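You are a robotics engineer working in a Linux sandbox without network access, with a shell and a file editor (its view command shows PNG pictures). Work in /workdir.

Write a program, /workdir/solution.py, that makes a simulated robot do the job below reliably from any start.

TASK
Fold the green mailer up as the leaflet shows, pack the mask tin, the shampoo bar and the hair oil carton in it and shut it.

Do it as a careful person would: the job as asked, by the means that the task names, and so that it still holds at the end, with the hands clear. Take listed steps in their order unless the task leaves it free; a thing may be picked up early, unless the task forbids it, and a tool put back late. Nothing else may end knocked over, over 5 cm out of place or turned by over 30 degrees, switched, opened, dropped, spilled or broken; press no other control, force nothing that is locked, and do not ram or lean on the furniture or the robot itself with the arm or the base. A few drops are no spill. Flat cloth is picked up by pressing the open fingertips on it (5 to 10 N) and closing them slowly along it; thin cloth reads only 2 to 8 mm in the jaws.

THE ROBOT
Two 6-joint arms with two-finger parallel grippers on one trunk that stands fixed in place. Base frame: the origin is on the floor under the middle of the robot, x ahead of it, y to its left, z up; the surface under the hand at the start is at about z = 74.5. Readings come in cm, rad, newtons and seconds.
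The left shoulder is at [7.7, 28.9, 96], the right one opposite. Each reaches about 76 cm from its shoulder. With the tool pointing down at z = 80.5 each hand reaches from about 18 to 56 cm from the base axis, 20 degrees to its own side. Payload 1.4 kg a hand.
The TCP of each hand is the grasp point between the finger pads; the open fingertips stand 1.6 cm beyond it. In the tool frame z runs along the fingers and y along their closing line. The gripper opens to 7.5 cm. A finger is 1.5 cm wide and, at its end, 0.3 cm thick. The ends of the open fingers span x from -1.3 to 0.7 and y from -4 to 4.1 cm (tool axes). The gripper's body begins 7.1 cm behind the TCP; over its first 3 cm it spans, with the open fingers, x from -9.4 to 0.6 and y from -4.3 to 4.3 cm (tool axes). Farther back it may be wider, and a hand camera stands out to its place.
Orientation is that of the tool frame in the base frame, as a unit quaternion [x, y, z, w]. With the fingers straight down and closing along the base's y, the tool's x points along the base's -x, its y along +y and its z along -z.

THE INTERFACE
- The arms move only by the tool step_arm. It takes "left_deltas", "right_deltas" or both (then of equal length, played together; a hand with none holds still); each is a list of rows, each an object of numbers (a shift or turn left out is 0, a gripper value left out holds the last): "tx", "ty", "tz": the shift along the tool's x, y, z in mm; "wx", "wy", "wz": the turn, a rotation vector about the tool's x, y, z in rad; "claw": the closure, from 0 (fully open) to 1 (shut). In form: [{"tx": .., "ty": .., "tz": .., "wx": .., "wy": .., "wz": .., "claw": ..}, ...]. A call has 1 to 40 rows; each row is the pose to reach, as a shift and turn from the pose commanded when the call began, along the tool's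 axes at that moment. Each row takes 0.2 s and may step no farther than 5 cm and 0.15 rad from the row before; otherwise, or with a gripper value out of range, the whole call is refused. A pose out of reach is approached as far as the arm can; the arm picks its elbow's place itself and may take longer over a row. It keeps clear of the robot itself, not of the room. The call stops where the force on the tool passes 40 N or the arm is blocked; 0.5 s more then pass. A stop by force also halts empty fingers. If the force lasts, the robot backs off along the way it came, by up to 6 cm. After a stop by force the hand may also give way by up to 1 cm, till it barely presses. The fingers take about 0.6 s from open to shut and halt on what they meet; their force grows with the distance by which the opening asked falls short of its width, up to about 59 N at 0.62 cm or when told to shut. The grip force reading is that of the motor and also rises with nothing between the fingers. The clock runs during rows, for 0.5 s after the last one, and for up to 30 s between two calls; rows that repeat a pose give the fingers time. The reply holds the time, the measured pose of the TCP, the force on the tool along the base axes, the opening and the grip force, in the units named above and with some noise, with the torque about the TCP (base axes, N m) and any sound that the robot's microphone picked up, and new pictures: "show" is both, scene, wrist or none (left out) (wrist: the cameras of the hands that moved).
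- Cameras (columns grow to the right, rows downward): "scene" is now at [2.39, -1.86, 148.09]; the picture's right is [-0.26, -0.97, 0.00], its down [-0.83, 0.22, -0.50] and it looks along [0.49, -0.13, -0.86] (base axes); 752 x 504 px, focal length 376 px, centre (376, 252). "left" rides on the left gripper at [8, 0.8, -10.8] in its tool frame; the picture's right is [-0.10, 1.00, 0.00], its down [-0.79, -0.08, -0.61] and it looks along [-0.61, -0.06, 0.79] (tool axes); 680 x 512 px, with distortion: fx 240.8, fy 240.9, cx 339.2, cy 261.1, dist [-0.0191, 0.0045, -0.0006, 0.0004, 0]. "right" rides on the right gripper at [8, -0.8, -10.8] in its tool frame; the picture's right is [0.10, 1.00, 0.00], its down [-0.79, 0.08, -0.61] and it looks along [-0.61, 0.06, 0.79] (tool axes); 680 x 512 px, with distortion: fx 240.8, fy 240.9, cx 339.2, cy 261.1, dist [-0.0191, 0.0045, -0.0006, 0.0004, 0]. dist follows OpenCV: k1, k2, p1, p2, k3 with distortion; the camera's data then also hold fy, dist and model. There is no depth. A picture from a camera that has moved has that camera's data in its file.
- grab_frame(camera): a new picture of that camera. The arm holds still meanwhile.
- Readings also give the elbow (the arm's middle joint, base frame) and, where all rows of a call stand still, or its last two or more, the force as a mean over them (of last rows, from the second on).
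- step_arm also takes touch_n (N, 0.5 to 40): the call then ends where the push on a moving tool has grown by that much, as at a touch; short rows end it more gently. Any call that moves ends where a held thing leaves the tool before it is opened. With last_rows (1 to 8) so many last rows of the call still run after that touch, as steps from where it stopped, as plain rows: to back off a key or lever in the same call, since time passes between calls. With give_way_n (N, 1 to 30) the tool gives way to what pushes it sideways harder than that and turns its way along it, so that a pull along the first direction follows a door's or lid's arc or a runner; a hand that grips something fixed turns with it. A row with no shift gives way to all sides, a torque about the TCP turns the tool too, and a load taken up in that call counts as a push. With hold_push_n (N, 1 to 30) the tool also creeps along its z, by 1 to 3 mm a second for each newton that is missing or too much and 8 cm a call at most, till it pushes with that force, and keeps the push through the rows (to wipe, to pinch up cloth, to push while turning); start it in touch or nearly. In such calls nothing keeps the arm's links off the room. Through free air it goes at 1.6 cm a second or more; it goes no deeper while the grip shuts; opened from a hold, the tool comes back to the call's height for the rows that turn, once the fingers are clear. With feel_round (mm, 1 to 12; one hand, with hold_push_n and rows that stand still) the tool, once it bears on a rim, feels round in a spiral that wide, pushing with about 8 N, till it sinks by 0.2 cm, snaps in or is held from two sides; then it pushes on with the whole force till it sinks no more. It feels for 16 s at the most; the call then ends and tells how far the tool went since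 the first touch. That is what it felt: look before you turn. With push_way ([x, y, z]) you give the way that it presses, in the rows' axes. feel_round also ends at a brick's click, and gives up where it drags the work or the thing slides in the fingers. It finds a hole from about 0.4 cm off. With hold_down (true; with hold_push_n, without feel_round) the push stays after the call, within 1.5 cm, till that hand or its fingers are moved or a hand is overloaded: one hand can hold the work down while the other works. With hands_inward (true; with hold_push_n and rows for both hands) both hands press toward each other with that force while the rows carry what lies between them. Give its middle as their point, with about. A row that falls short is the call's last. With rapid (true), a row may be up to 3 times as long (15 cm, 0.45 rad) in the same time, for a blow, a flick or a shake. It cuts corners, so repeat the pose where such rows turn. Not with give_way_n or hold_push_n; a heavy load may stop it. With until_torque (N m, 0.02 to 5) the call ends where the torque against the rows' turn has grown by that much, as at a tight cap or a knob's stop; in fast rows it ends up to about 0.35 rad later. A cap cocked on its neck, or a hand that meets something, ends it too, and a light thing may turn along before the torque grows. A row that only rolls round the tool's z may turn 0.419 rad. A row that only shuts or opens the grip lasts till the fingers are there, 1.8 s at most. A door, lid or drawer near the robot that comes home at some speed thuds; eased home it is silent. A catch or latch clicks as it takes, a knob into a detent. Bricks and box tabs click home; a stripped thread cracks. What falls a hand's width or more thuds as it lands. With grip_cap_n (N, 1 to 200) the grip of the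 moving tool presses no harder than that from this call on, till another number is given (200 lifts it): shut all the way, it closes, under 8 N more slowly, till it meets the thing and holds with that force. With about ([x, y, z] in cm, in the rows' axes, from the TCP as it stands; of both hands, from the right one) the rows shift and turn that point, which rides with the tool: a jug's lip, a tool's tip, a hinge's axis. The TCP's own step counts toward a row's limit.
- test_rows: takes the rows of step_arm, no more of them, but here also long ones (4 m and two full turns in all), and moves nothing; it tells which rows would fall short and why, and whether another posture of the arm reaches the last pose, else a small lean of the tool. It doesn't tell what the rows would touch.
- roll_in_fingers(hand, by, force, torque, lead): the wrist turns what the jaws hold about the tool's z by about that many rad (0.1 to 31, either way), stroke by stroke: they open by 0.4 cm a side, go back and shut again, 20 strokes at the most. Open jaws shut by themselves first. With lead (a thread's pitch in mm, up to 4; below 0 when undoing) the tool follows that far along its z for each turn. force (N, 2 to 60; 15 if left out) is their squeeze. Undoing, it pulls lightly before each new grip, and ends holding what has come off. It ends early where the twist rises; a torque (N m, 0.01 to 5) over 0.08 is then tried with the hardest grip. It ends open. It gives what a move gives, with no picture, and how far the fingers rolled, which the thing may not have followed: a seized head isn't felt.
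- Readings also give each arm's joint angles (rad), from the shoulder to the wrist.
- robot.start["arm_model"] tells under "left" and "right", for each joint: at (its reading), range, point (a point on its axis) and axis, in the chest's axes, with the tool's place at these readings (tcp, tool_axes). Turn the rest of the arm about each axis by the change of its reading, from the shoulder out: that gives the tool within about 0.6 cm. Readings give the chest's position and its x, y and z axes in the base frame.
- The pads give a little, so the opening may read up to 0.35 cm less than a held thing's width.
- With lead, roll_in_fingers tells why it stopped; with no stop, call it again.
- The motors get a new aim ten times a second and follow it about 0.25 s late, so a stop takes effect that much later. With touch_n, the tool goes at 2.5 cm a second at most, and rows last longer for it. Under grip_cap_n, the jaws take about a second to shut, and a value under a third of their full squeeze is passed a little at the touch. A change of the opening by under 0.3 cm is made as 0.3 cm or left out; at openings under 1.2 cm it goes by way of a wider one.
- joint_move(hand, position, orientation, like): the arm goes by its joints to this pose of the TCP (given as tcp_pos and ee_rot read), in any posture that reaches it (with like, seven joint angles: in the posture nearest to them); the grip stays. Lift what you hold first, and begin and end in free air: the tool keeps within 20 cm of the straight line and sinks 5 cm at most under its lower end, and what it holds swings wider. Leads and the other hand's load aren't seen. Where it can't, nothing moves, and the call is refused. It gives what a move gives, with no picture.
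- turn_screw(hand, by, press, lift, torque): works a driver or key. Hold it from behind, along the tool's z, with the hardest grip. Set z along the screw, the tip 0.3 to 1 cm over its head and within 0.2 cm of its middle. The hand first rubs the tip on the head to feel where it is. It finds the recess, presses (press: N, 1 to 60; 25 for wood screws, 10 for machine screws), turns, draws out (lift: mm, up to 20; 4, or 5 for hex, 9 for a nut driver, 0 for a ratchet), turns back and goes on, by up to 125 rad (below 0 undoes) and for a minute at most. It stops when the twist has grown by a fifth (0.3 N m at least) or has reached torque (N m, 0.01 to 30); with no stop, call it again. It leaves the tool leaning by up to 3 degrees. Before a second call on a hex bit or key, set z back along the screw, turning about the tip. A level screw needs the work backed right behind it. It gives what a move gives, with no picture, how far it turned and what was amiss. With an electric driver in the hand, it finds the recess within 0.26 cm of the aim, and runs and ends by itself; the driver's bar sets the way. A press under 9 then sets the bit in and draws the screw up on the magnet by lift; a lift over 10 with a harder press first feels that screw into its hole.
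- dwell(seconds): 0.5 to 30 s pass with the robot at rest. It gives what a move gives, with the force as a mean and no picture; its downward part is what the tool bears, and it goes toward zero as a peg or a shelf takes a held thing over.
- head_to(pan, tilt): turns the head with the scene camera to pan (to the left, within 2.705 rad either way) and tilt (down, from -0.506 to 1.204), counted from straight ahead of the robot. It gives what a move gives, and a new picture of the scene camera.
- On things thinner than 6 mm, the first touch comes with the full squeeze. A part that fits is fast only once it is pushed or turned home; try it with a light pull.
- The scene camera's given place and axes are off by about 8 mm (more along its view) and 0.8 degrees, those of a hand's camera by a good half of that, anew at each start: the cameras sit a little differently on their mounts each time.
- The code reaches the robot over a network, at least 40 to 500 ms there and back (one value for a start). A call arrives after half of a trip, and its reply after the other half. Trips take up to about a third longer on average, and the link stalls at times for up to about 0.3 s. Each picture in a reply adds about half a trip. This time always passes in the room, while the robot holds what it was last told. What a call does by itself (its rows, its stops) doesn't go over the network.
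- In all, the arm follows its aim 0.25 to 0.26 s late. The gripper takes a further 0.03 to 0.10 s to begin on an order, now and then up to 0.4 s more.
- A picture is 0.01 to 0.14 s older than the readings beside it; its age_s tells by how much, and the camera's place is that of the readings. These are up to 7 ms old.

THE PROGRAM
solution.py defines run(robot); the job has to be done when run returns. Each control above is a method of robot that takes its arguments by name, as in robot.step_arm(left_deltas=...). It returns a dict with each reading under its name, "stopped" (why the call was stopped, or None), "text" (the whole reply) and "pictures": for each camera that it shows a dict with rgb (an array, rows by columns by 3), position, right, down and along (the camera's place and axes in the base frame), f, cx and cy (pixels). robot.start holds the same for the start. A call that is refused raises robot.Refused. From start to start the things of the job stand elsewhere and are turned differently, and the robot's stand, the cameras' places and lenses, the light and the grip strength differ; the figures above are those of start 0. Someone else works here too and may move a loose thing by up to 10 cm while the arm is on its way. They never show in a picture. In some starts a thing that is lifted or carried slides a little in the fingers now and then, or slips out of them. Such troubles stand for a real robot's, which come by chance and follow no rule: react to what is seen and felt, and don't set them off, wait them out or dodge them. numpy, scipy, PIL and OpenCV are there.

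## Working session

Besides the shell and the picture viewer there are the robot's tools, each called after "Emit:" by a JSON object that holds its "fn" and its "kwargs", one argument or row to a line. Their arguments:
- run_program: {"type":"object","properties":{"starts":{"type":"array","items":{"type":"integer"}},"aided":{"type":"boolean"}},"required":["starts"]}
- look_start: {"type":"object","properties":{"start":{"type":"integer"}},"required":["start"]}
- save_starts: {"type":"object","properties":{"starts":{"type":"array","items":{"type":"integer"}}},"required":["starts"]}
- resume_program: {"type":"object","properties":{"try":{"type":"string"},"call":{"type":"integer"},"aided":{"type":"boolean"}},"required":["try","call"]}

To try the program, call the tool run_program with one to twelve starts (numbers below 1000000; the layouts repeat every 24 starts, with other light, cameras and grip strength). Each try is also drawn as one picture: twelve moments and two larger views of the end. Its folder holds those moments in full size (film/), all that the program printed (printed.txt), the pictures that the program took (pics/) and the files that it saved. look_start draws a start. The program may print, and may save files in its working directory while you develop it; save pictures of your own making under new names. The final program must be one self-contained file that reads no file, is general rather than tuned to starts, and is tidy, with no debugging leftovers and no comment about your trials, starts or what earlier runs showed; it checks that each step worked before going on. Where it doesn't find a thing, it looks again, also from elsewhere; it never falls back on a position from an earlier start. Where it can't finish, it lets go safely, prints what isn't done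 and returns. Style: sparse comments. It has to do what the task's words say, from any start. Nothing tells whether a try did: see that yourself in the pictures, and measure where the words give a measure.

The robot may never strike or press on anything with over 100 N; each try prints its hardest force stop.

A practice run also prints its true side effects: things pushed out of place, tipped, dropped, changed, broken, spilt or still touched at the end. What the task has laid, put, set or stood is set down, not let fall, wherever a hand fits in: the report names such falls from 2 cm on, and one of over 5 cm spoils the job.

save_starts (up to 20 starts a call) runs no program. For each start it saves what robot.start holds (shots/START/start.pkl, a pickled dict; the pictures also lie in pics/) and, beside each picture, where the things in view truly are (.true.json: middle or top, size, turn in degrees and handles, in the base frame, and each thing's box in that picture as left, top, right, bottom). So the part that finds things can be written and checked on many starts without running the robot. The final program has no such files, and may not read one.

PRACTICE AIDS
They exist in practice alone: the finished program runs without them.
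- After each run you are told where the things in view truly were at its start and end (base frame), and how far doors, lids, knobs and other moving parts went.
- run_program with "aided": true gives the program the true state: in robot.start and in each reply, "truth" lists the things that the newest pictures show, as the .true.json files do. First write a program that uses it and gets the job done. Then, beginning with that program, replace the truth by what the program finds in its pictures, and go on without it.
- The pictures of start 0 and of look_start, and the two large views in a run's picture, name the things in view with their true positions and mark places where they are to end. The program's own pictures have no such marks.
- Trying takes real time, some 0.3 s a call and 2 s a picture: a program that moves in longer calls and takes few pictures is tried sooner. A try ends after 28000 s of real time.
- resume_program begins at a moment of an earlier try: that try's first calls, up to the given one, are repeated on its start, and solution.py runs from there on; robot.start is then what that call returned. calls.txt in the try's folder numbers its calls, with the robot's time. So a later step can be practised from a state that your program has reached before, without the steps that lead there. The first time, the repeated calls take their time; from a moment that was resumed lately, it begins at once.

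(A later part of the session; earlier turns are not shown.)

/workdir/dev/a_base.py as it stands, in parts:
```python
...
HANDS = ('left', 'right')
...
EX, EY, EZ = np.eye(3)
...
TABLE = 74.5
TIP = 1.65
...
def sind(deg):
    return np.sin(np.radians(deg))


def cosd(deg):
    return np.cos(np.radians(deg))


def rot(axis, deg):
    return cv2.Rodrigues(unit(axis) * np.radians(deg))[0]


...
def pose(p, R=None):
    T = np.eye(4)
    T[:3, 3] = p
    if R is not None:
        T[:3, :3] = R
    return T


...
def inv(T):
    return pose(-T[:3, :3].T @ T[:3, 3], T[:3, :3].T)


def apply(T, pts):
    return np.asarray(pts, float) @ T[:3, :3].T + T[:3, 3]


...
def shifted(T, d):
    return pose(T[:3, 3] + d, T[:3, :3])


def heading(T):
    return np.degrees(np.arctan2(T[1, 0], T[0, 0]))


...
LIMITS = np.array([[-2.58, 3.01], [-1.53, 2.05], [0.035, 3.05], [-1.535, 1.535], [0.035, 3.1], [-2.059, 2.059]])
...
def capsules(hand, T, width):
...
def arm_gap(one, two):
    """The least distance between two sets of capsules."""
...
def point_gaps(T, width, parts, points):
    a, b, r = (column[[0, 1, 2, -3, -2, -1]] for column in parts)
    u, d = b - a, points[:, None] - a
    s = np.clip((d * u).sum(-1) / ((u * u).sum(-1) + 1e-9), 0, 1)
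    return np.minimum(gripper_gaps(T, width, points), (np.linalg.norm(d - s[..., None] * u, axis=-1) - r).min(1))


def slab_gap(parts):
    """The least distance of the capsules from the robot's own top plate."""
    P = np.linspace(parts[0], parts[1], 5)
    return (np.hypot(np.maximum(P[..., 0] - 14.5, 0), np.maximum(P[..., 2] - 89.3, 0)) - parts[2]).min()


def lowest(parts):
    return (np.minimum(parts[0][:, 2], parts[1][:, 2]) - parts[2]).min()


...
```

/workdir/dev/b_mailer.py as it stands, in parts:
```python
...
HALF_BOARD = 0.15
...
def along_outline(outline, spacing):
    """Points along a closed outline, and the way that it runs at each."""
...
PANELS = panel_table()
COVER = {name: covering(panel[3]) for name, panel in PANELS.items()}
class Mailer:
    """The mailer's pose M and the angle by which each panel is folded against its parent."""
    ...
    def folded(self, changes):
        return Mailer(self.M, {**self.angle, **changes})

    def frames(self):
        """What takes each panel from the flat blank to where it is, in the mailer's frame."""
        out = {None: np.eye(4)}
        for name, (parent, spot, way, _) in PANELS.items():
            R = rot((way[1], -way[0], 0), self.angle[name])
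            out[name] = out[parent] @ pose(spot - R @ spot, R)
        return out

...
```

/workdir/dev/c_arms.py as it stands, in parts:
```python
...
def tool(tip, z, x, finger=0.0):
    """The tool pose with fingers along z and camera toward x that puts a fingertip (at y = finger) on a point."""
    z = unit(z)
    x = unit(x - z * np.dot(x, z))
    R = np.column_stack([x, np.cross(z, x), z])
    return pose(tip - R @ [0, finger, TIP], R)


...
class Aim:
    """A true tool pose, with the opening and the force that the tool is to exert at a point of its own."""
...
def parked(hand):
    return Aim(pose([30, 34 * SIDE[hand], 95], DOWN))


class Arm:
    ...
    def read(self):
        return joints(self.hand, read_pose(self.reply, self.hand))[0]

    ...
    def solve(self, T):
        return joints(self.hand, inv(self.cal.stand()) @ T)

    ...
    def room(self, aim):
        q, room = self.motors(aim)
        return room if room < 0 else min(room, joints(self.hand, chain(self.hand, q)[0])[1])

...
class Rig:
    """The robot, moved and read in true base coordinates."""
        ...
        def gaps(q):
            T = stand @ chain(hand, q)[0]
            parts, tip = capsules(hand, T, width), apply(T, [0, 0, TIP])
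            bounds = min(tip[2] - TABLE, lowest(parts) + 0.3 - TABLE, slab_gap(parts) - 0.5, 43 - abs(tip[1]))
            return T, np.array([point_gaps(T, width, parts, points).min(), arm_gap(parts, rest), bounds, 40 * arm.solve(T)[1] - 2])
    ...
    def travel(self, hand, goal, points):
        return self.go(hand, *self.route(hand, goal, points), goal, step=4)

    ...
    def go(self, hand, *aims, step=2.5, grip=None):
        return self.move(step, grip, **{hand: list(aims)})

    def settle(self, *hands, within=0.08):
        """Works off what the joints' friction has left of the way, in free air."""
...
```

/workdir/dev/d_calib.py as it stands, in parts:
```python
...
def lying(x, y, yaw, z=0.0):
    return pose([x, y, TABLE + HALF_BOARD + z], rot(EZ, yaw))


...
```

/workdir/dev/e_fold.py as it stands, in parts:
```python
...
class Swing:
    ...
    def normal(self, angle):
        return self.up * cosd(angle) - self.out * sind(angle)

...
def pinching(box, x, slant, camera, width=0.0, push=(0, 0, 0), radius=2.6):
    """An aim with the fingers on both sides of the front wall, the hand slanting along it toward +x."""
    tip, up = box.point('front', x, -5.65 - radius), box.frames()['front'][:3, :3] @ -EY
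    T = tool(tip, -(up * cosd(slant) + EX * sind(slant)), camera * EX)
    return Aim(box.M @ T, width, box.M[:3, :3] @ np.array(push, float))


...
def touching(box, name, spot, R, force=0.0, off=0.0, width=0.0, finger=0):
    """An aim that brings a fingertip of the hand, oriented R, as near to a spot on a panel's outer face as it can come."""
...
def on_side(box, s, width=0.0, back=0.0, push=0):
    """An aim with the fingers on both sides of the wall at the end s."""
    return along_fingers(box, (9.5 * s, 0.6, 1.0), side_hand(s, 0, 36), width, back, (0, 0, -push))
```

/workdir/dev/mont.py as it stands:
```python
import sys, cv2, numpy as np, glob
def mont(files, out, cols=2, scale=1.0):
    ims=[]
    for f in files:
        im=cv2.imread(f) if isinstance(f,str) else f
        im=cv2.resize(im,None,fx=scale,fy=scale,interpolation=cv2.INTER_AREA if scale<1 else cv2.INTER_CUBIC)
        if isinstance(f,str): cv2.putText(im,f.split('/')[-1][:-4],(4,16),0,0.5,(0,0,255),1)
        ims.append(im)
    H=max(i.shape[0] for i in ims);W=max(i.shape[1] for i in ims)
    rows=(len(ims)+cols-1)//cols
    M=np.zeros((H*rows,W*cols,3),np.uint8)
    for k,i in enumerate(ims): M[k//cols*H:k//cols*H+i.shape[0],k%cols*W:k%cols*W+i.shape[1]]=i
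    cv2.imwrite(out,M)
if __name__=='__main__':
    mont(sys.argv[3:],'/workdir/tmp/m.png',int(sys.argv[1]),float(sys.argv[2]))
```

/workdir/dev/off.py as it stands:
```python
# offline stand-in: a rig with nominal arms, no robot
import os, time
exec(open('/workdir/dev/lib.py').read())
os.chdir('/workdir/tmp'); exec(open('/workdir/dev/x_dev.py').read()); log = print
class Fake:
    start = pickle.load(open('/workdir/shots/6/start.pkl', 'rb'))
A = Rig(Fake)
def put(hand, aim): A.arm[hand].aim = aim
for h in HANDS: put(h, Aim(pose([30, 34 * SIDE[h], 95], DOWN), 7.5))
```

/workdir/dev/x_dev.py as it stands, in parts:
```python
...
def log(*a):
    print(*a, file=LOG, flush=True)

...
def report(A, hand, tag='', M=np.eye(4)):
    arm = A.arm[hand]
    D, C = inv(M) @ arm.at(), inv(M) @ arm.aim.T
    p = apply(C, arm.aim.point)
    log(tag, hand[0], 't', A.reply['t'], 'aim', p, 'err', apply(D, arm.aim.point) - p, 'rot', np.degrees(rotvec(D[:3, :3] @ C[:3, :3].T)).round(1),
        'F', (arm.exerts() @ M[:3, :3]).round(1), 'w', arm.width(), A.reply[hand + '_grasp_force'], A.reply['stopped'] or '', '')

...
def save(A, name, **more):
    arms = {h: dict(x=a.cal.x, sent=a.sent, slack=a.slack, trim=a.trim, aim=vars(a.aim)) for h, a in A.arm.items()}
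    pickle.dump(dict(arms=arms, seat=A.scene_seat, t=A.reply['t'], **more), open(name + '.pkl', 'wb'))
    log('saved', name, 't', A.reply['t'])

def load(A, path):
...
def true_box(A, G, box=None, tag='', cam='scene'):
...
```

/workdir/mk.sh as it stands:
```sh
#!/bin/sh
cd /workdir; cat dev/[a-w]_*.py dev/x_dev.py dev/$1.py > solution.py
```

View /workdir/tmp/m.png

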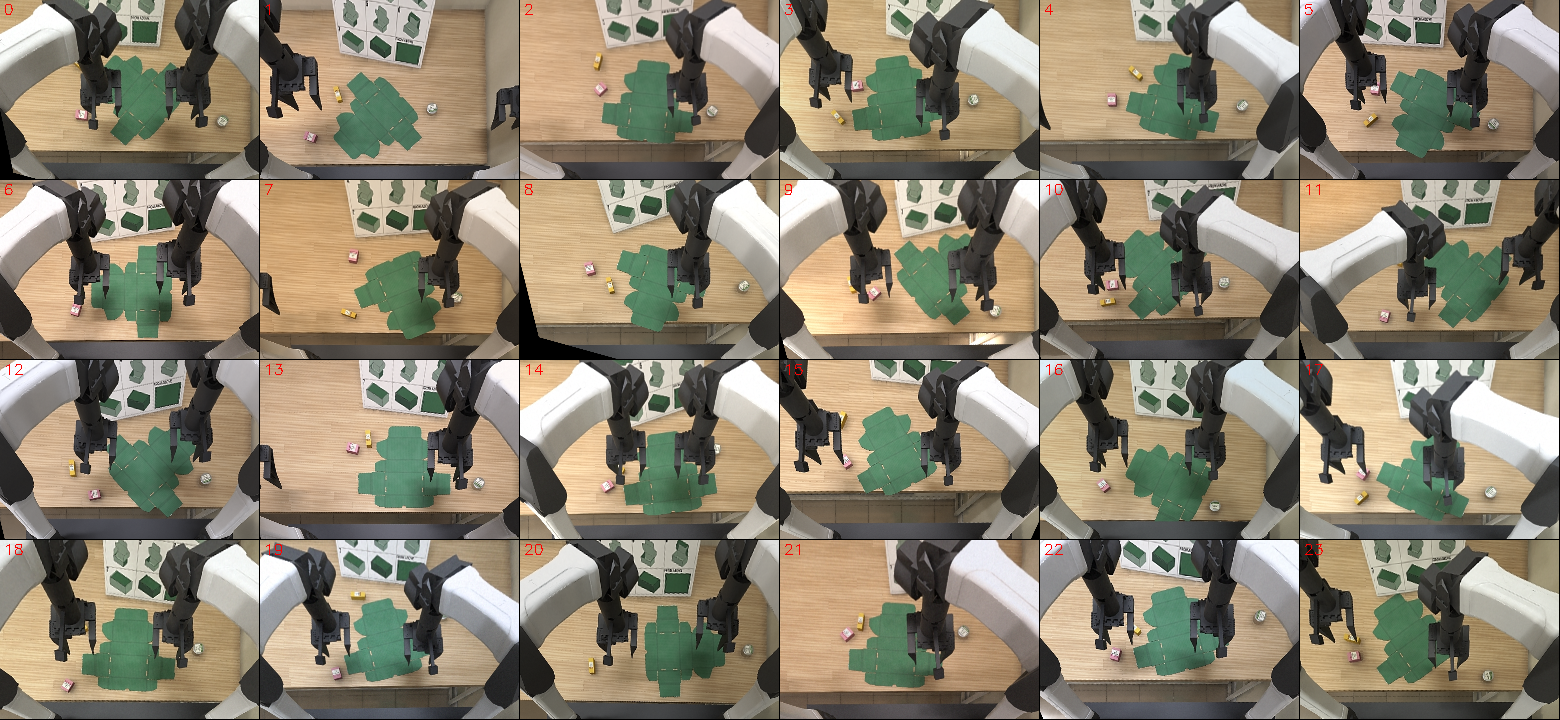

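```bash
cd /workdir; cat > dev/f_items.py <<'E'


# ---------------------------------------------------------------- the three things

class Thing:
    """A thing to pack. Its frame: origin in the middle of its underside, x the way that the fingers close on it."""

    def __init__(self, name, size, slot, is_round=False):
        self.name, self.size, self.slot, self.round, self.T = name, np.array(size), slot, is_round, None

    def turns(self):
        return [pose((0, 0, 0), rot(EZ, a)) for a in range(0, 360, 15 if self.round else 180)]

    def outline(self):
        w, d, _ = self.size / 2
        if self.round:
            return np.array([(w * cosd(a), w * sind(a), 0) for a in range(0, 360, 20)])
        return np.array([(w, -d, 0), (w, d, 0), (-w, d, 0), (-w, -d, 0)])

    def cloud(self, T=None):
        rim = along_outline(self.outline(), 0.9)[0]
        return apply(self.T if T is None else T, np.r_[rim + 0.8 * EZ, rim + self.size[2] * EZ, rim / 2 + self.size[2] * EZ])

    def grip(self, lean, skew=0):
        R = rot(EZ, skew) @ rot(EX, lean) @ np.column_stack([EY, EX, -EZ])
        return pose((self.size[2] - 1.25 - abs(lean) / 200) * EZ - (TIP - 0.3) * R[:, 2] - 0.3 * EZ * 0, R) @ pose(-0.3 * EZ)


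def new_things():
    return [Thing('hair oil carton', (2.4, 7.2, 2.2), pose((-0.5, 0.4, HALF_BOARD))),
            Thing('shampoo bar', (5.6, 4.0, 2.0), pose((-4.9, -0.1, HALF_BOARD), rot(EZ, 90))),
            Thing('mask tin', (5.5, 5.5, 2.4), pose((4.5, -0.1, HALF_BOARD), rot(EZ, 90)), True)]


def grip_room(rig, hand, T, width, points, rise):
    """The smallest margin, in reach or in distance, of a hand that comes down from above."""
    margins = []
    for height in (0, rise / 2, rise):
        E = shifted(T, height * EZ)
        parts = capsules(hand, E, width)
        margins += [10 * rig.arm[hand].room(Aim(E)) - 0.7, slab_gap(parts) - 2, point_gaps(E, width, parts, points).min() + 0.3]
    return min(margins)


def choose_grip(rig, thing, goals, points, skews=(0,)):
    """The hand, its grip and the poses to take the thing at and to set it in, for the first goal that allows one."""
    for goal in goals:
        best = (0, None)
        for hand, lean, skew in product(HANDS, (0, -12, 12, -22, 22, -32, 30, -44), skews):
            G, ends = thing.grip(lean, skew), []
            for T, width, turns in ((thing.T, 7.5, thing.turns()), (goal, thing.size[0] + 0.5, thing.turns()[::12 if thing.round else 1])):
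                ways = [T @ turn for turn in turns if rig.arm[hand].room(Aim(T @ turn @ G)) > 0.07]
                ends.append(max(((grip_room(rig, hand, E @ G, width, points, 8), k) for k, E in enumerate(ways)), default=(-1, 0)) + (ways,))
            score = min(ends[0][0], 1) * min(ends[1][0], 1) * (1 - abs(lean) / 80 - abs(skew) / 150) * (min(ends[0][0], ends[1][0]) > 0)
            if score > best[0]:
                best = score, (hand, G, *(ways[k] for _, k, ways in ends))
        if best[1]:
            return best[1]
    return None


def carry(rig, thing, hand, G, start, goal, points, height):
    """Takes the thing up, carries it at a height and sets it down."""
    shut, free = thing.size[0], thing.size[0] + 0.5
    rig.travel(hand, Aim(shifted(start @ G, 5 * EZ), 7.5), np.r_[points, thing.cloud()])
    rig.go(hand, Aim(shifted(start @ G, 1.5 * EZ)))
    rig.settle(hand)
    rig.go(hand, Aim(start @ G), step=1)
    rig.go(hand, Aim(start @ G, 0), grip=18)
    report(rig, hand, 'taken')
    up, over = shifted(start, height * EZ), shifted(goal, (start[2, 3] + height - goal[2, 3]) * EZ)
    rig.go(hand, Aim(up @ G), step=1.5)
    report(rig, hand, 'up')
    rig.travel(hand, Aim(over @ G), points)
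    rig.settle(hand)
    rig.go(hand, Aim(shifted(goal, 0.6 * EZ) @ G), step=1.2)
    rig.settle(hand)
    report(rig, hand, 'over')
    rig.go(hand, Aim(goal @ G, push=(0, 0, -2)), step=0.4)
    report(rig, hand, 'down')
    rig.go(hand, Aim(goal @ G, free), step=4)
    report(rig, hand, 'open')
    rig.go(hand, Aim(over @ G), step=1)
    thing.T = goal
E
cat >> dev/x_dev.py <<'E'

def true_things(A, G, things, cam='scene', M=None):
    T = {t['name']: t for t in A.robot.grab_frame(camera=cam).get('truth') or []}
    for th in things:
        if th.name in T:
            t = T[th.name]
            th.T = G @ pose([*t['centre'][:2], t['centre'][2] - th.size[2] / 2], rot(EZ, t['yaw'] + 90 * (th.name == 'shampoo bar')))
            if 'green mailer' in T:
                m = T['green mailer']; E = inv(lying(*m['centre'][:2], m['yaw'])) @ inv(G) @ th.T
                log('    ', th.name, E[:3, 3], round(heading(E)), t['tilt'])
E
sed -i 's/^def save(\*a, \*\*k): pass/def save(*a, **k): pass\nif "true_things" in globals():\n    def true_things(A, G, things, *a, **k):\n        for th, p in zip(things, ((59.1, 24.8, -104), (34.7, 27.6, -18), (53, -29.6, 0))): th.T = lying(*p, -0.15) if th.T is None else th.T/' dry
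cat > dev/e1.py <<'E'


def run(robot):
    import time
    A = Rig(robot)
    d = load(A, '046_start6/tray'); G = d['G']
    box = Mailer(d['M'], d['angle'])
    things = new_things()
    true_things(A, G, things)
    for th in things:
        pts = np.vstack([box.cloud([n for n in PANELS if n != 'base'])] + [o.cloud() for o in things if o is not th])
        t0 = time.time()
        plan = choose_grip(A, th, [box.M @ th.slot], pts)
        if not plan:
            stage = [lying(42, 28, a, -0.15) for a in (0, 30, -30)]
            plan = choose_grip(A, th, stage, pts, (0, 35, -35))
            log('stage', plan[0], time.time() - t0)
            carry(A, th, *plan, pts, 4)
            true_things(A, G, [th])
            plan = choose_grip(A, th, [box.M @ th.slot], pts)
        log(th.name, plan[0], np.degrees(np.arccos(-plan[1][2, 2])), time.time() - t0)
        carry(A, th, *plan, pts, 8)
        A.travel(plan[0], parked(plan[0]), pts)
        true_things(A, G, [th])
        box = true_box(A, G, box)
    save(A, 'packed', G=G, M=box.M, angle=box.angle)
E
./mk.sh e1; ./dry; grep -v " t " tmp/log.txt
```

```text
hair oil carton left 32.0 0.30268096923828125
stage left 2.1561858654022217Traceback (most recent call last):
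  File "/workdir/./dry", line 32, in <module>
    run(R)
    ~~~^^^
  File "/workdir/solution.py", line 1256, in run
    log(th.name, plan[0], np.degrees(np.arccos(-plan[1][2, 2])), time.time() - t0)
                 ~~~~^^^
TypeError: 'NoneType' object is not subscriptable
```

```bash
cd /workdir; python3 - <<'E'
p='/workdir/dev/f_items.py'; s=open(p).read()
s=s.replace("        return pose((self.size[2] - 1.25 - abs(lean) / 200) * EZ - (TIP - 0.3) * R[:, 2] - 0.3 * EZ * 0, R) @ pose(-0.3 * EZ)","        return pose((self.size[2] - 0.75) * EZ - (TIP - 0.55) * R[:, 2], R)")
open(p,'w').write(s)
E
cat dev/lib.py; cat > tmp/t.py <<'E'
exec(open('/workdir/dev/off.py').read())
d=pickle.load(open('/workdir/runs/046_start6/tray.pkl','rb')); box=Mailer(d['M'],d['angle'])
th=new_things()[1]
for hand in HANDS:
  for lean in (0,-12,12,-22,22):
    for turn in th.turns():
        print(hand,lean,gaps(A,hand,Aim(box.M@th.slot@turn@th.grip(lean),6.1),box,['base']))
E
python3 tmp/t.py
```

```text
import glob, pickle, sys
for f in sorted(glob.glob('/workdir/dev/[a-w]_*.py')): exec(compile(open(f).read(), f, 'exec'))
sys.path.insert(0, '/workdir/dev')
from mont import mont
np.set_printoptions(precision=2, suppress=True, linewidth=200)
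def unview(d):
    v = View.__new__(View); v.__dict__.update(d); return v
import json
def pic(path):
    d = json.load(open(path + '.json')); d['rgb'] = cv2.imread(path + '.png')[..., ::-1]
    return d
left 0 room 0.42 slab 19.1 low 0.8 arm 23.8 | tuck=-3.1 lid=-1.8 front=0.0
left 0 room 0.05 slab 22.3 low 0.8 arm 26.2 | tuck=-3.4 lid=-1.9 inner-=-1.1
left -12 room 0.70 slab 21.3 low 0.8 arm 27.8 | tuck=-3.1 lid=-0.6 front=-0.1
left -12 room -0.04 slab 20.9 low 0.8 arm 25.1 | tuck=-3.0 lid=-2.1 front=-0.1
left 12 room 0.13 slab 15.6 low 0.8 arm 19.9 | tuck=-2.9 lid=-2.9 wing+=-2.2
left 12 room 0.11 slab 22.5 low 0.8 arm 28.0 | lid=-1.8 wing-=-1.7 tuck=-1.7
left -22 room 0.90 slab 22.1 low 0.8 arm 30.3 | tuck=-3.3 lid=-0.3 front=-0.1
left -22 room -0.12 slab 19.0 low 0.8 arm 24.9 | tuck=-3.0 lid=-2.9 front=-0.1
left 22 room -0.12 slab 10.7 low 0.8 arm 17.3 | wing+=-2.1 lid=-1.9 tuck=-0.2
left 22 room 0.16 slab 22.3 low 0.8 arm 30.0 | wing-=-1.9 front ear-=-1.3 inner-=-1.2
right 0 room -0.22 slab 17.9 low 0.8 arm 17.4 | tuck=-2.7 lid=-1.7 front=0.0
right 0 room -0.31 slab 10.6 low 0.8 arm 14.8 | inner-=-1.1 top-=-1.1 back ear-=-0.7
right -12 room -0.28 slab 11.8 low 0.8 arm 17.1 | tuck=-2.3 lid=-1.8 wing-=-1.5
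right -12 room 0.06 slab 14.9 low 0.8 arm 17.2 | tuck=-1.3 front=-0.1 top-=0.1
right 12 room -0.17 slab 20.1 low 0.8 arm 18.6 | tuck=-2.9 lid=-2.1 front=-0.1
right 12 room -0.68 slab 9.5 low 0.8 arm 13.0 | front ear-=-1.3 inner-=-1.2 outer-=-1.2
right -22 room -0.38 slab 11.0 low 0.8 arm 15.8 | front=-0.1 wing-=0.2 back=0.2
right -22 room 0.37 slab 18.3 low 0.8 arm 20.0 | tuck=-2.3 front=-0.1 back=0.2
right 22 room -0.15 slab 20.6 low 0.8 arm 20.2 | tuck=-3.0 lid=-3.0 front=-0.1
right 22 room -0.98 slab 8.5 low 0.8 arm 12.0 | front ear-=-1.3 inner-=-1.2 outer-=-1.2
```

```bash
cd /workdir; cat > tmp/t.py <<'E'
exec(open('/workdir/dev/off.py').read())
d=pickle.load(open('/workdir/runs/046_start6/tray.pkl','rb')); box=Mailer(lying(44,0,-90),d['angle'])
fr=box.frames()
pts=np.vstack([apply(box.M@fr[n],np.r_[COVER[n],along_outline(PANELS[n][3],0.2)[0]]) for n in PANELS if n!='base'])
def margin(hand,th,x,y,yaw,tilt,lean):
    S=pose((x,y,0.15+th.size[0]/2*sind(abs(tilt))),rot(EZ,yaw+180)@rot(EY,tilt))
    m=[]
    for h in (0,2,4,7):
        T=shifted(box.M@S@th.grip(lean),h*EZ); w=th.size[0]+0.5
        m.append(min(point_gaps(T,w,capsules(hand,T,w),pts).min()-0.15, 10*A.arm[hand].room(Aim(T))-1))
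    return min(m)
for name,size,hand,xs in (('tin',(5.5,5.5,2.4),'right',(-4.2,-4.7)),('bar',(4,5.6,2),'left',(4.2,4.7,5.2)),('carton',(2.4,7.2,2.2),'left',(0,0.5))):
    th=Thing(name,size,None)
    for x in xs:
      for tilt in (0,5):
        out=[]
        for yaw in ((0,10,20,30,40) if name=='tin' else (0,-10,-20)):
            b=max((margin(hand,th,x,y,yaw,tilt*np.sign(x),lean),y,lean) for y in (-0.6,0.1,0.8,1.4) for lean in (-16,-22,-28,-34,-40))
            out.append('%d: %.2f y%.1f l%d'%(yaw,*b))
        print(name,x,tilt,' | '.join(out))
E
python3 tmp/t.py
```

```text
tin -4.2 0 0: -0.67 y-0.6 l-22 | 10: -0.32 y1.4 l-40 | 20: 0.11 y0.8 l-40 | 30: -0.24 y0.8 l-40 | 40: -0.44 y0.8 l-40
tin -4.2 5 0: 0.01 y-0.6 l-22 | 10: 0.28 y-0.6 l-34 | 20: 0.15 y0.1 l-40 | 30: -0.19 y0.1 l-40 | 40: -0.41 y0.1 l-40
tin -4.7 0 0: -1.04 y-0.6 l-22 | 10: -0.78 y0.1 l-40 | 20: -0.17 y0.8 l-40 | 30: -0.26 y0.8 l-40 | 40: -0.46 y0.8 l-40
tin -4.7 5 0: -0.38 y-0.6 l-22 | 10: -0.08 y-0.6 l-28 | 20: 0.12 y0.1 l-40 | 30: -0.22 y0.1 l-40 | 40: -0.48 y-0.6 l-34
bar 4.2 0 0: -0.13 y1.4 l-34 | -10: 0.28 y0.8 l-40 | -20: 0.08 y0.8 l-40
bar 4.2 5 0: 0.33 y0.8 l-34 | -10: 0.51 y-0.6 l-34 | -20: 0.12 y0.8 l-40
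bar 4.7 0 0: -0.58 y1.4 l-34 | -10: -0.18 y0.1 l-40 | -20: 0.16 y0.1 l-34
bar 4.7 5 0: -0.01 y-0.6 l-22 | -10: 0.40 y0.1 l-40 | -20: 0.19 y0.8 l-40
bar 5.2 0 0: -0.99 y-0.6 l-16 | -10: -0.63 y1.4 l-40 | -20: -0.12 y1.4 l-40
bar 5.2 5 0: -0.40 y-0.6 l-22 | -10: -0.08 y1.4 l-40 | -20: 0.16 y0.8 l-40
carton 0 0 0: 1.20 y0.8 l-40 | -10: 0.69 y0.8 l-40 | -20: 0.33 y0.8 l-40
carton 0 5 0: 1.20 y0.8 l-40 | -10: 0.69 y0.8 l-40 | -20: 0.33 y0.8 l-40
carton 0.5 0 0: 1.20 y0.8 l-40 | -10: 0.70 y0.8 l-40 | -20: 0.36 y0.1 l-34
carton 0.5 5 0: 1.00 y0.8 l-40 | -10: 0.70 y0.8 l-40 | -20: 0.31 y0.8 l-40
```

```bash
cd /workdir; python3 - <<'E'
p='/workdir/dev/f_items.py'; s=open(p).read()
i=s.index("def new_things"); j=s.index("def grip_room")
s=s[:i]+'''def new_things():
    return [Thing('mask tin', (5.5, 5.5, 2.4), -3.0, True), Thing('shampoo bar', (4.0, 5.6, 2.0), 3.75), Thing('hair oil carton', (2.4, 7.2, 2.2), 0.3)]


'''+s[j:]
s=s.replace("self.name, self.size, self.slot, self.round, self.T = name, np.array(size), slot, is_round, None","self.name, self.size, self.round, self.T = name, np.array(size), is_round, None\n        self.slot = pose((slot, 0.4, HALF_BOARD))")
s+='''

def spread_things(rig, hand, box, carton, points):
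    """Opens the fingers between the tin and the bar, which slides them apart to leave room for the carton."""
    T = box.M @ shifted(carton.slot @ pose((0, 0, 0), rot(EZ, 180)) @ carton.grip(-32), -0.5 * EZ)
    rig.travel(hand, Aim(shifted(T, 7 * EZ), 0), points)
    rig.go(hand, Aim(shifted(T, 2.2 * EZ)), step=1.5)
    rig.settle(hand)
    rig.go(hand, Aim(T), step=1)
    rig.go(hand, Aim(T, 3.8), step=0.3)
    rig.go(hand, Aim(T, 2), Aim(shifted(T, 7 * EZ)), step=1.2)
'''
open(p,'w').write(s)
E
sed -i "s/ + 90 \* (th.name == 'shampoo bar')//" dev/x_dev.py
sed -i 's/((59.1, 24.8, -104), (34.7, 27.6, -18), (53, -29.6, 0))/((53, -29.6, 0), (34.7, 27.6, -108), (59.1, 24.8, -104))/' dry
python3 - <<'E'
p='/workdir/dev/e1.py'; s=open(p).read()
s=s.replace("        t0 = time.time()\n","        t0 = time.time()\n        if th is things[2]:\n            spread_things(A, 'left', box, th, pts); A.travel('left', parked('left'), pts)\n            true_things(A, G, things[:2]); box = true_box(A, G, box)\n            pts = np.vstack([box.cloud([n for n in PANELS if n != 'base'])])\n")
open(p,'w').write(s)
E
./mk.sh e1; ./dry; grep -v " t " tmp/log.txt
```

```text
dry ok 100.90000000000008
mask tin right 32.0 3.887974262237549
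shampoo bar left 32.0 0.486234188079834
hair oil carton left 32.0 6.523467063903809
```

Emit:
{"fn": "resume_program", "kwargs": {
  "try": "046_start6",
  "call": 237,
  "aided": true
}}

```text
start 6: the program ran to its end; ended at 762 s after 75 calls; force stops 0; side effects: none; picture: runs/047_start6/film.png
truly, at the start (base frame, cm): green mailer middle [44.0, -8.5, 74.6], turned -1.0 degrees; mask tin middle [52.8, -29.9, 75.7], turned -41.0 degrees; green mailer inside top [44.0, -8.1, 74.8], turned -1.0 degrees; shampoo bar middle [34.7, 27.6, 75.5], turned -108.0 degrees; hair oil carton middle [59.1, 24.8, 75.6], turned -104.0 degrees; green mailer left lid wing middle [33.1, 9.1, 74.6], turned to 0.0 degrees (shut 90.0, open 0.0); green mailer left back ear middle [32.0, 0.3, 74.6], turned to 0.0 degrees (shut 90.0, open 0.0); green mailer tuck flap middle [44.2, 17.2, 74.6], turned to -0.0 degrees (shut 90.0, open 0.0); green mailer lid middle [44.1, 9.0, 74.6], turned to -0.0 degrees (shut 90.0, open 0.0); green mailer left front ear middle [31.9, -17.0, 74.6], turned to -0.0 degrees (shut 90.0, open 0.0); green mailer left outer wall middle [31.0, -8.4, 74.6], turned to -0.0 degrees (shut 90.0, open 0.0); green mailer left wall top middle [27.5, -8.3, 74.6], turned to 0.0 degrees (shut 90.0, open 0.0); green mailer left inner wall middle [24.0, -8.3, 74.6], turned to 0.0 degrees (shut 90.0, open 0.0); green mailer back wall middle [44.0, 0.3, 74.6], turned to -0.0 degrees (shut 90.0, open 0.0); green mailer front wall middle [43.9, -17.3, 74.6], turned to 0.0 degrees (shut 90.0, open 0.0); green mailer right lid wing middle [55.1, 8.9, 74.6], turned to 0.0 degrees (shut 90.0, open 0.0)
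truly, at the end (base frame, cm): green mailer middle [45.3, -0.9, 74.6], turned -94.0 degrees; mask tin middle [45.4, 3.9, 76.0], turned -66.0 degrees; green mailer inside top [45.7, -0.9, 74.8], turned -94.0 degrees; shampoo bar middle [45.4, -5.8, 75.8], turned -88.0 degrees; hair oil carton middle [45.5, -0.8, 75.9], turned -94.0 degrees; green mailer left wall top middle [45.9, 8.6, 81.0], turned to 86.7 degrees (shut 90.0, open 0.0); green mailer left front ear middle [42.7, 8.8, 77.7], turned to 89.5 degrees (shut 90.0, open 0.0); green mailer left lid wing middle [51.9, 9.7, 86.5], turned to -0.1 degrees (shut 90.0, open 0.0); green mailer right wall top middle [44.6, -10.4, 81.0], turned to 89.3 degrees (shut 90.0, open 0.0); green mailer right lid wing middle [50.4, -12.3, 86.5], turned to -0.0 degrees (shut 90.0, open 0.0); green mailer left outer wall middle [45.9, 8.9, 77.8], turned to 89.6 degrees (shut 90.0, open 0.0); green mailer right front ear middle [41.5, -10.2, 77.7], turned to 89.5 degrees (shut 90.0, open 0.0); green mailer left inner wall middle [45.8, 8.2, 77.9], turned to 92.7 degrees (shut 90.0, open 0.0); green mailer right outer wall middle [44.6, -10.8, 77.8], turned to 89.6 degrees (shut 90.0, open 0.0); green mailer right inner wall middle [44.7, -10.0, 77.9], turned to 90.1 degrees (shut 90.0, open 0.0); green mailer left back ear middle [49.1, 8.4, 77.7], turned to 89.5 degrees (shut 90.0, open 0.0)
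truly, parts that move: green mailer left lid wing turns from 90 (shut) to 0 (open) degrees: 0 at the start, -0.1 to 0 on the way, -0.1 at the end; green mailer left back ear turns from 90 (shut) to 0 (open) degrees: 0 at the start, 0 to 90 on the way, 89.5 at the end; green mailer tuck flap turns from 90 (shut) to 0 (open) degrees: -0 at the start, -0 to 0.5 on the way, 0.5 at the end; green mailer lid turns from 90 (shut) to 0 (open) degrees: -0 at the start, -0.8 to 0.2 on the way, -0.8 at the end; green mailer left front ear turns from 90 (shut) to 0 (open) degrees: -0 at the start, -0 to 97.8 on the way, 89.5 at the end; green mailer left outer wall turns from 90 (shut) to 0 (open) degrees: -0 at the start, -0 to 90.4 on the way, 89.6 at the end; green mailer left wall top turns from 90 (shut) to 0 (open) degrees: 0 at the start, 0 to 97.3 on the way, 86.7 at the end; green mailer left inner wall turns from 90 (shut) to 0 (open) degrees: 0 at the start, 0 to 108.5 on the way, 92.7 at the end
```

```bash
cd /workdir; ./lg | cut -c1-150; tail -1 $(ls -d runs/*/|tail -1)calls.txt
```

```text
     mask tin [28.09  9.78 -0.15] 49 0
     shampoo bar [-27.7  -12.46  -0.15] -14 0
     hair oil carton [-26.61  12.07  -0.15] -10 0
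mask tin right 32.0 3.4307451248168945
taken r t 610.5 aim [ 49.31 -29.28  82.79] err [ 0.13 -0.25 -0.21] rot [ 0.1 -0.1 -0. ] F [-0.5  0.2  0.8] w 5.36 16.1  
up r t 612.4 aim [ 49.31 -29.28  90.79] err [-0.14 -0.04 -0.22] rot [-0.   0.6  0.1] F [0.1 0.1 0.6] w 5.36 15.6  
over r t 626.0 aim [40.7   3.68 83.69] err [0.08 0.15 0.15] rot [ 0.3 -0.2 -0.2] F [ 0.1 -0.1 -0.6] w 5.36 16.0  
down r t 627.8 aim [45.84  3.51 75.98] err [-0.62 -0.16 -0.22] rot [-0.4  0.6  0.4] F [-0.1 -0.1 -1. ] w 5.36 14.7  
open r t 629.2 aim [45.84  3.51 75.98] err [-0.28 -0.08 -0.13] rot [-0.   0.1  0. ] F [-0.5 -0.2  1.2] w 5.97 0.0  
     mask tin [-2.69 -0.29  0.15] 30 0
     (45.2, -0.9, 74.6, -94.0, 0) LBE=90 LFE=90 LIW=93 LOW=90 LWT=87 RFE=90 RIW=90 ROW=90 RWT=89
shampoo bar left 32.0 0.5700323581695557
taken l t 651.8 aim [28.81 29.94 82.39] err [-0.15  0.08 -0.16] rot [0.5 0.3 0.2] F [-1.2 -0.3  3.1] w 3.95 14.2  
up l t 653.8 aim [28.81 29.94 90.39] err [ 0.04  0.34 -0.32] rot [0.6 0.5 0.3] F [-1.5 -1.1  3.2] w 3.95 15.1  
over l t 674.0 aim [40.49 -3.07 83.29] err [-0.07 -0.07  0.  ] rot [-0.1 -0.3 -0.5] F [-0.4  0.2  0.3] w 3.95 14.6  
down l t 675.8 aim [45.63 -3.23 75.58] err [-0.48  0.14 -0.17] rot [ 0.7  0.3 -0.8] F [ 0.  -0.1 -1.6] w 3.95 14.4  
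open l t 676.7 aim [45.63 -3.23 75.58] err [-0.12  0.04 -0.02] rot [ 0.1 -0.1 -0.6] F [-0.5  0.2  0.6] w 4.45 0.0  
     shampoo bar [3.48 0.34 0.15] 0 0
     (45.2, -0.9, 74.6, -94.0, 0) LBE=90 LFE=90 LIW=93 LOW=90 LWT=87 RFE=90 RIW=90 ROW=90 RWT=89
     mask tin [-4.8  -0.24  0.15] 28 0
     shampoo bar [4.88 0.44 0.15] 6 0
     (45.3, -0.9, 74.6, -94.0, 0) LBE=90 LFE=90 LIW=93 LOW=90 LWT=87 RFE=90 RIW=90 ROW=90 RWT=89
hair oil carton left 32.0 29.033992767333984
taken l t 726.1 aim [58.26 26.69 75.48] err [-0.1   0.15 -0.36] rot [ 0.2 -0.2  0.4] F [-2.   0.1  2.7] w 2.36 15.6  
up l t 728.1 aim [58.26 26.69 83.48] err [-0.19  0.03 -0.28] rot [0.2 0.4 0.4] F [-0.4 -0.   0.9] w 2.36 14.8  
over l t 748.5 aim [45.84  0.22 76.38] err [-0.07  0.37 -0.23] rot [0.3 0.4 0. ] F [-0.5  0.1  1. ] w 2.36 14.7  
down l t 750.2 aim [45.84  0.22 75.78] err [-0.21  0.45 -0.11] rot [ 0.2  0.9 -0.1] F [ 0.2 -0.2 -1.5] w 2.36 15.2  
open l t 751.2 aim [45.84  0.22 75.78] err [ 0.05  0.35 -0.07] rot [-0.   0.5 -0.3] F [-0.4  0.   1.1] w 2.85 0.1  
     hair oil carton [-0.11  0.19  0.15] 0 0
     (45.3, -0.9, 74.6, -94.0, 0) LBE=90 LFE=90 LIW=93 LOW=90 LWT=87 RFE=90 RIW=90 ROW=90 RWT=89
saved packed t 761.1
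312 761.6 s grab_frame
```

```bash
cd /workdir
cat > tmp/t.py <<'E'
exec(open('/workdir/dev/off.py').read())
d=pickle.load(open('/workdir/runs/047_start6/packed.pkl','rb'))
def grip(box,s,slant,camera,x,width=0,back=0):
    z=-(EY*cosd(slant)+s*EX*sind(slant))
    T=tool(np.array([x*s,25.6,0])-back*z,z,camera*np.cross(EZ,z)*s)
    return Aim(box.M@box.frames()['tuck']@T,width)
res=[]
for xc in (41,44):
  box=Mailer(lying(xc,0,-90),d['angle'])
  s=-1; hand='left'
  put('right',on_side(box,1))
  rest=capsules('right',A.arm['right'].aim.T,0)
  for slant,camera,l1 in product((0,20,35,50,65,80,90),(1,-1),(0,-15,-30)):
    m=[]
    for t in (-1,0,30,60,90,115,135):
        b=box.folded({'tuck':max(t,0),'lid':l1*max(t,0)/135})
        a=grip(b,s,slant,camera,6 if slant>30 else 4,2.5*(t<0),6*(t<0)); parts=capsules(hand,a.T,a.width)
        m.append((A.arm[hand].room(a),arm_gap(parts,rest),slab_gap(parts),point_gaps(a.T,a.width,parts,b.cloud([n for n in PANELS if n!='tuck'])).min()))
    m=np.array(m)
    if m[:,0].min()>-0.1: print(xc,slant,camera,l1,'room',m[:,0],'arm %.1f slab %.1f box %.1f'%tuple(m[:,1:].min(0)))
E
python3 tmp/t.py
```

```text
41 65 -1 -30 room [ 0.4   0.18  0.22  0.29  0.39  0.2  -0.07] arm 10.3 slab 18.2 box -1.1
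44 65 -1 -30 room [0.4  0.2  0.23 0.3  0.39 0.29 0.02] arm 10.5 slab 19.6 box -1.1
44 80 1 -30 room [ 0.14  0.19  0.24  0.28  0.31  0.17 -0.03] arm 10.5 slab 17.7 box 0.4
```

```bash
cd /workdir; cat > dev/g_lid.py <<'E'


# ---------------------------------------------------------------- the lid

def on_tuck(box, s, slant, camera, width=0.0, back=0.0):
    z = -(EY * cosd(slant) + s * EX * sind(slant))
    T = tool(np.array([5.5 * s, 26, 0]) - back * z, z, camera * s * np.cross(EZ, z))
    return Aim(box.M @ box.frames()['tuck'] @ T, width)


def wing_finger(box, s, a, slant, camera, force=0.0, off=0.0):
    """The leading finger on a wing, while the other one passes behind the lid."""
    z = -(EY * cosd(slant) + s * EX * sind(slant))
    R = box.frames()['lid'][:3, :3] @ tool(np.zeros(3), z, camera * s * np.cross(EZ, z))[:3, :3]
    radius = np.interp(a, [90, 150], [4.2, 3.4])
    width = np.interp(a, [20, 70, 110, 140], [0, 1.8, 1.5, 0.2]) + radius * sind(a) * np.interp(a, [20, 70], [0, 1])
    finger = np.sign(R[:, 1] @ box.normal('lid'))
    return touching(box.folded({('wing', s): a}), ('wing', s), ((8.7 + radius) * s, 17.6), R, force, off, width, finger)
E
cat > tmp/t.py <<'E'
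exec(open('/workdir/dev/off.py').read())
d=pickle.load(open('/workdir/runs/047_start6/packed.pkl','rb'))
s=-1; hand='left'
def show(tag,aims,boxes,skip):
    m=[]
    for a,b in zip(aims,boxes):
        parts=capsules(hand,a.T,a.width)
        m.append((A.arm[hand].room(a),arm_gap(parts,rest),slab_gap(parts),point_gaps(a.T,a.width,parts,b.cloud([n for n in PANELS if n not in skip])).min(),lowest(parts)-TABLE))
    m=np.array(m)
    if m[:,0].min()>0.1 and m[:,3].min()>-0.3: print(tag,'room %.2f arm %.1f slab %.1f box %.1f low %.1f'%tuple(m.min(0)))
for yaw in (-90,-75,-60):
  box=Mailer(lying(44,0,yaw),d['angle'])
  put('right',pinching(box,2,38,1)); print('YAW',yaw,gaps(A,'right',A.arm['right'].aim,box.folded({'tuck':80}),['front']))
  rest=capsules('right',A.arm['right'].aim.T,0)
  for slant,camera,l1 in product((65,80,90,100),(1,-1),(0,-15)):
    bs=[box.folded({'tuck':max(t,0),'lid':l1*max(t,0)/135}) for t in (-1,0,30,60,90,115,135)]
    show(f'tuck {slant} {camera} {l1}',[on_tuck(b,s,slant,camera,2.5*(k==0),6*(k==0)) for k,b in enumerate(bs)],bs,['tuck'])
  for slant,camera in product((50,65,80,90),(1,-1)):
    b=box.folded({'tuck':80})
    aa=(0,20,45,70,90,110,130,157)
    show(f'wing {slant} {camera}',[wing_finger(b,s,a,slant,camera) for a in aa],[b]*8,[('wing',s),'lid'])
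E
python3 tmp/t.py
```

```text
YAW -90 room 0.99 slab 19.0 low 2.4 arm 28.7 | tuck=0.3 base=1.8 top+=2.8
wing 50 -1 room 0.24 arm 8.0 slab 23.3 box 2.3 low 9.1
wing 65 1 room 0.40 arm 7.9 slab 23.9 box -0.1 low 7.8
wing 65 -1 room 0.20 arm 8.2 slab 22.3 box 3.4 low 6.4
wing 80 1 room 0.13 arm 8.2 slab 23.1 box 1.1 low 4.1
YAW -75 room 0.79 slab 19.7 low 2.4 arm 29.9 | tuck=-0.9 base=1.8 top+=2.8
wing 65 1 room 0.48 arm 7.9 slab 21.7 box -0.1 low 7.8
wing 80 1 room 0.25 arm 8.2 slab 17.7 box 1.1 low 4.1
YAW -60 room 0.40 slab 21.0 low 2.4 arm 30.7 | tuck=-1.2 base=1.8 lid=2.0
wing 65 1 room 0.57 arm 7.9 slab 15.8 box -0.1 low 7.8
wing 80 1 room 0.34 arm 8.2 slab 9.9 box 1.1 low 4.1
```

```bash
cd /workdir; cat > tmp/t.py <<'E'
exec(open('/workdir/dev/off.py').read())
d=pickle.load(open('/workdir/runs/047_start6/packed.pkl','rb'))
s=-1; hand='left'
for yaw in (-90,-75):
  box=Mailer(lying(44,0,yaw),d['angle'])
  for slant,camera in product((60,75,90),(1,-1)):
    out=[]
    for t in (-40,-20,0,30,60,90,105,120,135):
        b=box.folded({'tuck':max(t,0),'lid':min(t,0)}); a=on_tuck(b,s,slant,camera)
        q,r=A.arm[hand].solve(a.T); j=np.argmin(np.minimum(q-LIMITS[:,0],LIMITS[:,1]-q))
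        out.append('%5.2f/%d'%(r,j+1))
    b=box.folded({'tuck':120}); a=on_tuck(b,s,slant,camera)
    print(yaw,slant,'%2d'%camera,*out,gaps(A,hand,a,b,['tuck']).split('|')[1])
box=Mailer(lying(44,0,-90),d['angle']).folded({'tuck':80})
for x,sl,c in product((0,4),(38,50),(1,-1)): print(x,sl,c,gaps(A,'right',pinching(box,x,sl,c),box,['front']))
print(gaps(A,'right',on_side(box,1),box,[(n,1) for n in ('outer','inner','top','front ear','back ear')]))
E
python3 tmp/t.py
```

```text
-90 60  1 -1.39/4 -0.48/4  0.53/5  0.67/5  0.66/3 -0.05/4 -0.40/4 -0.64/4 -0.77/4  outer-=-0.3 front=-0.3 top-=-0.2
-90 60 -1 -0.82/4 -0.16/4  0.20/6  0.24/6  0.34/6  0.13/4 -0.17/4 -0.43/4 -0.62/4  wing-=-0.6 lid=1.0 outer-=1.8
-90 75  1 -0.89/4 -0.02/5  0.28/5  0.37/5  0.44/5  0.03/4 -0.24/4 -0.44/4 -0.58/4  top-=1.4 inner-=1.4 outer-=1.4
-90 75 -1 -0.33/4  0.03/6  0.02/6  0.13/6  0.29/6  0.26/4  0.03/4 -0.17/4 -0.36/4  wing-=-1.1 lid=0.2 top-=3.5
-90 90  1  0.08/5  0.09/5  0.10/5  0.12/5  0.13/5  0.13/4  0.07/4 -0.00/6 -0.27/6  wing-=0.1 lid=1.3 top-=2.3
-90 90 -1 -0.35/6 -0.70/6 -1.05/6 -0.59/6 -0.07/6  0.10/5  0.10/5  0.10/5  0.10/5  wing-=-1.2 lid=-0.5 outer-=4.4
-75 60  1 -0.48/4  0.37/5  0.66/5  0.87/3  0.51/3 -0.15/4 -0.48/4 -0.70/4 -0.81/4  outer-=-0.3 front=-0.3 top-=-0.2
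-75 60 -1 -0.16/6 -0.23/6 -0.24/6 -0.06/6  0.18/6 -0.05/4 -0.31/4 -0.53/4 -0.69/4  wing-=-0.6 lid=1.0 outer-=1.8
-75 75  1  0.21/5  0.33/5  0.47/5  0.64/5  0.45/4 -0.12/4 -0.36/4 -0.52/4 -0.61/4  top-=1.4 inner-=1.4 outer-=1.4
-75 75 -1 -0.89/6 -0.71/6 -0.54/6 -0.21/6  0.13/6  0.06/4 -0.10/4 -0.24/4 -0.36/4  wing-=-1.1 lid=0.2 top-=3.5
-75 90  1  0.27/5  0.31/5  0.37/5  0.30/4  0.13/4 -0.05/4 -0.12/4 -0.16/4 -0.27/6  wing-=0.1 lid=1.3 top-=2.3
-75 90 -1 -0.35/6 -0.70/6 -1.05/6 -0.59/6 -0.07/6  0.18/4  0.19/4  0.20/4  0.20/4  wing-=-1.2 lid=-0.5 outer-=4.4
0 38 1 room 1.01 slab 19.0 low 2.4 arm 26.9 | tuck=0.5 base=1.7 outer+=2.1
0 38 -1 room -0.05 slab 17.6 low 2.2 arm 27.7 | inner+=-0.9 outer+=-0.9 front ear+=-0.9
0 50 1 room 0.82 slab 17.6 low 2.3 arm 28.9 | tuck=-0.2 base=1.7 top+=2.4
0 50 -1 room -0.08 slab 16.2 low -0.1 arm 30.8 | outer+=-1.4 top+=-1.4 front ear+=-1.1
4 38 1 room 0.98 slab 19.0 low 2.4 arm 30.6 | tuck=0.6 top+=1.2 inner+=1.2
4 38 -1 room 0.07 slab 18.0 low 2.2 arm 31.6 | inner+=-1.3 front ear+=-1.2 top+=-1.2
4 50 1 room 0.77 slab 18.1 low 2.3 arm 32.7 | top+=-0.1 inner+=-0.1 front ear+=0.4
4 50 -1 room 0.07 slab 16.8 low -0.1 arm 34.7 | front ear+=-1.2 outer+=-1.2 inner+=-1.0
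room 1.00 slab 14.1 low 0.8 arm 30.3 | tuck=0.3 base=0.5 wing+=1.1
```

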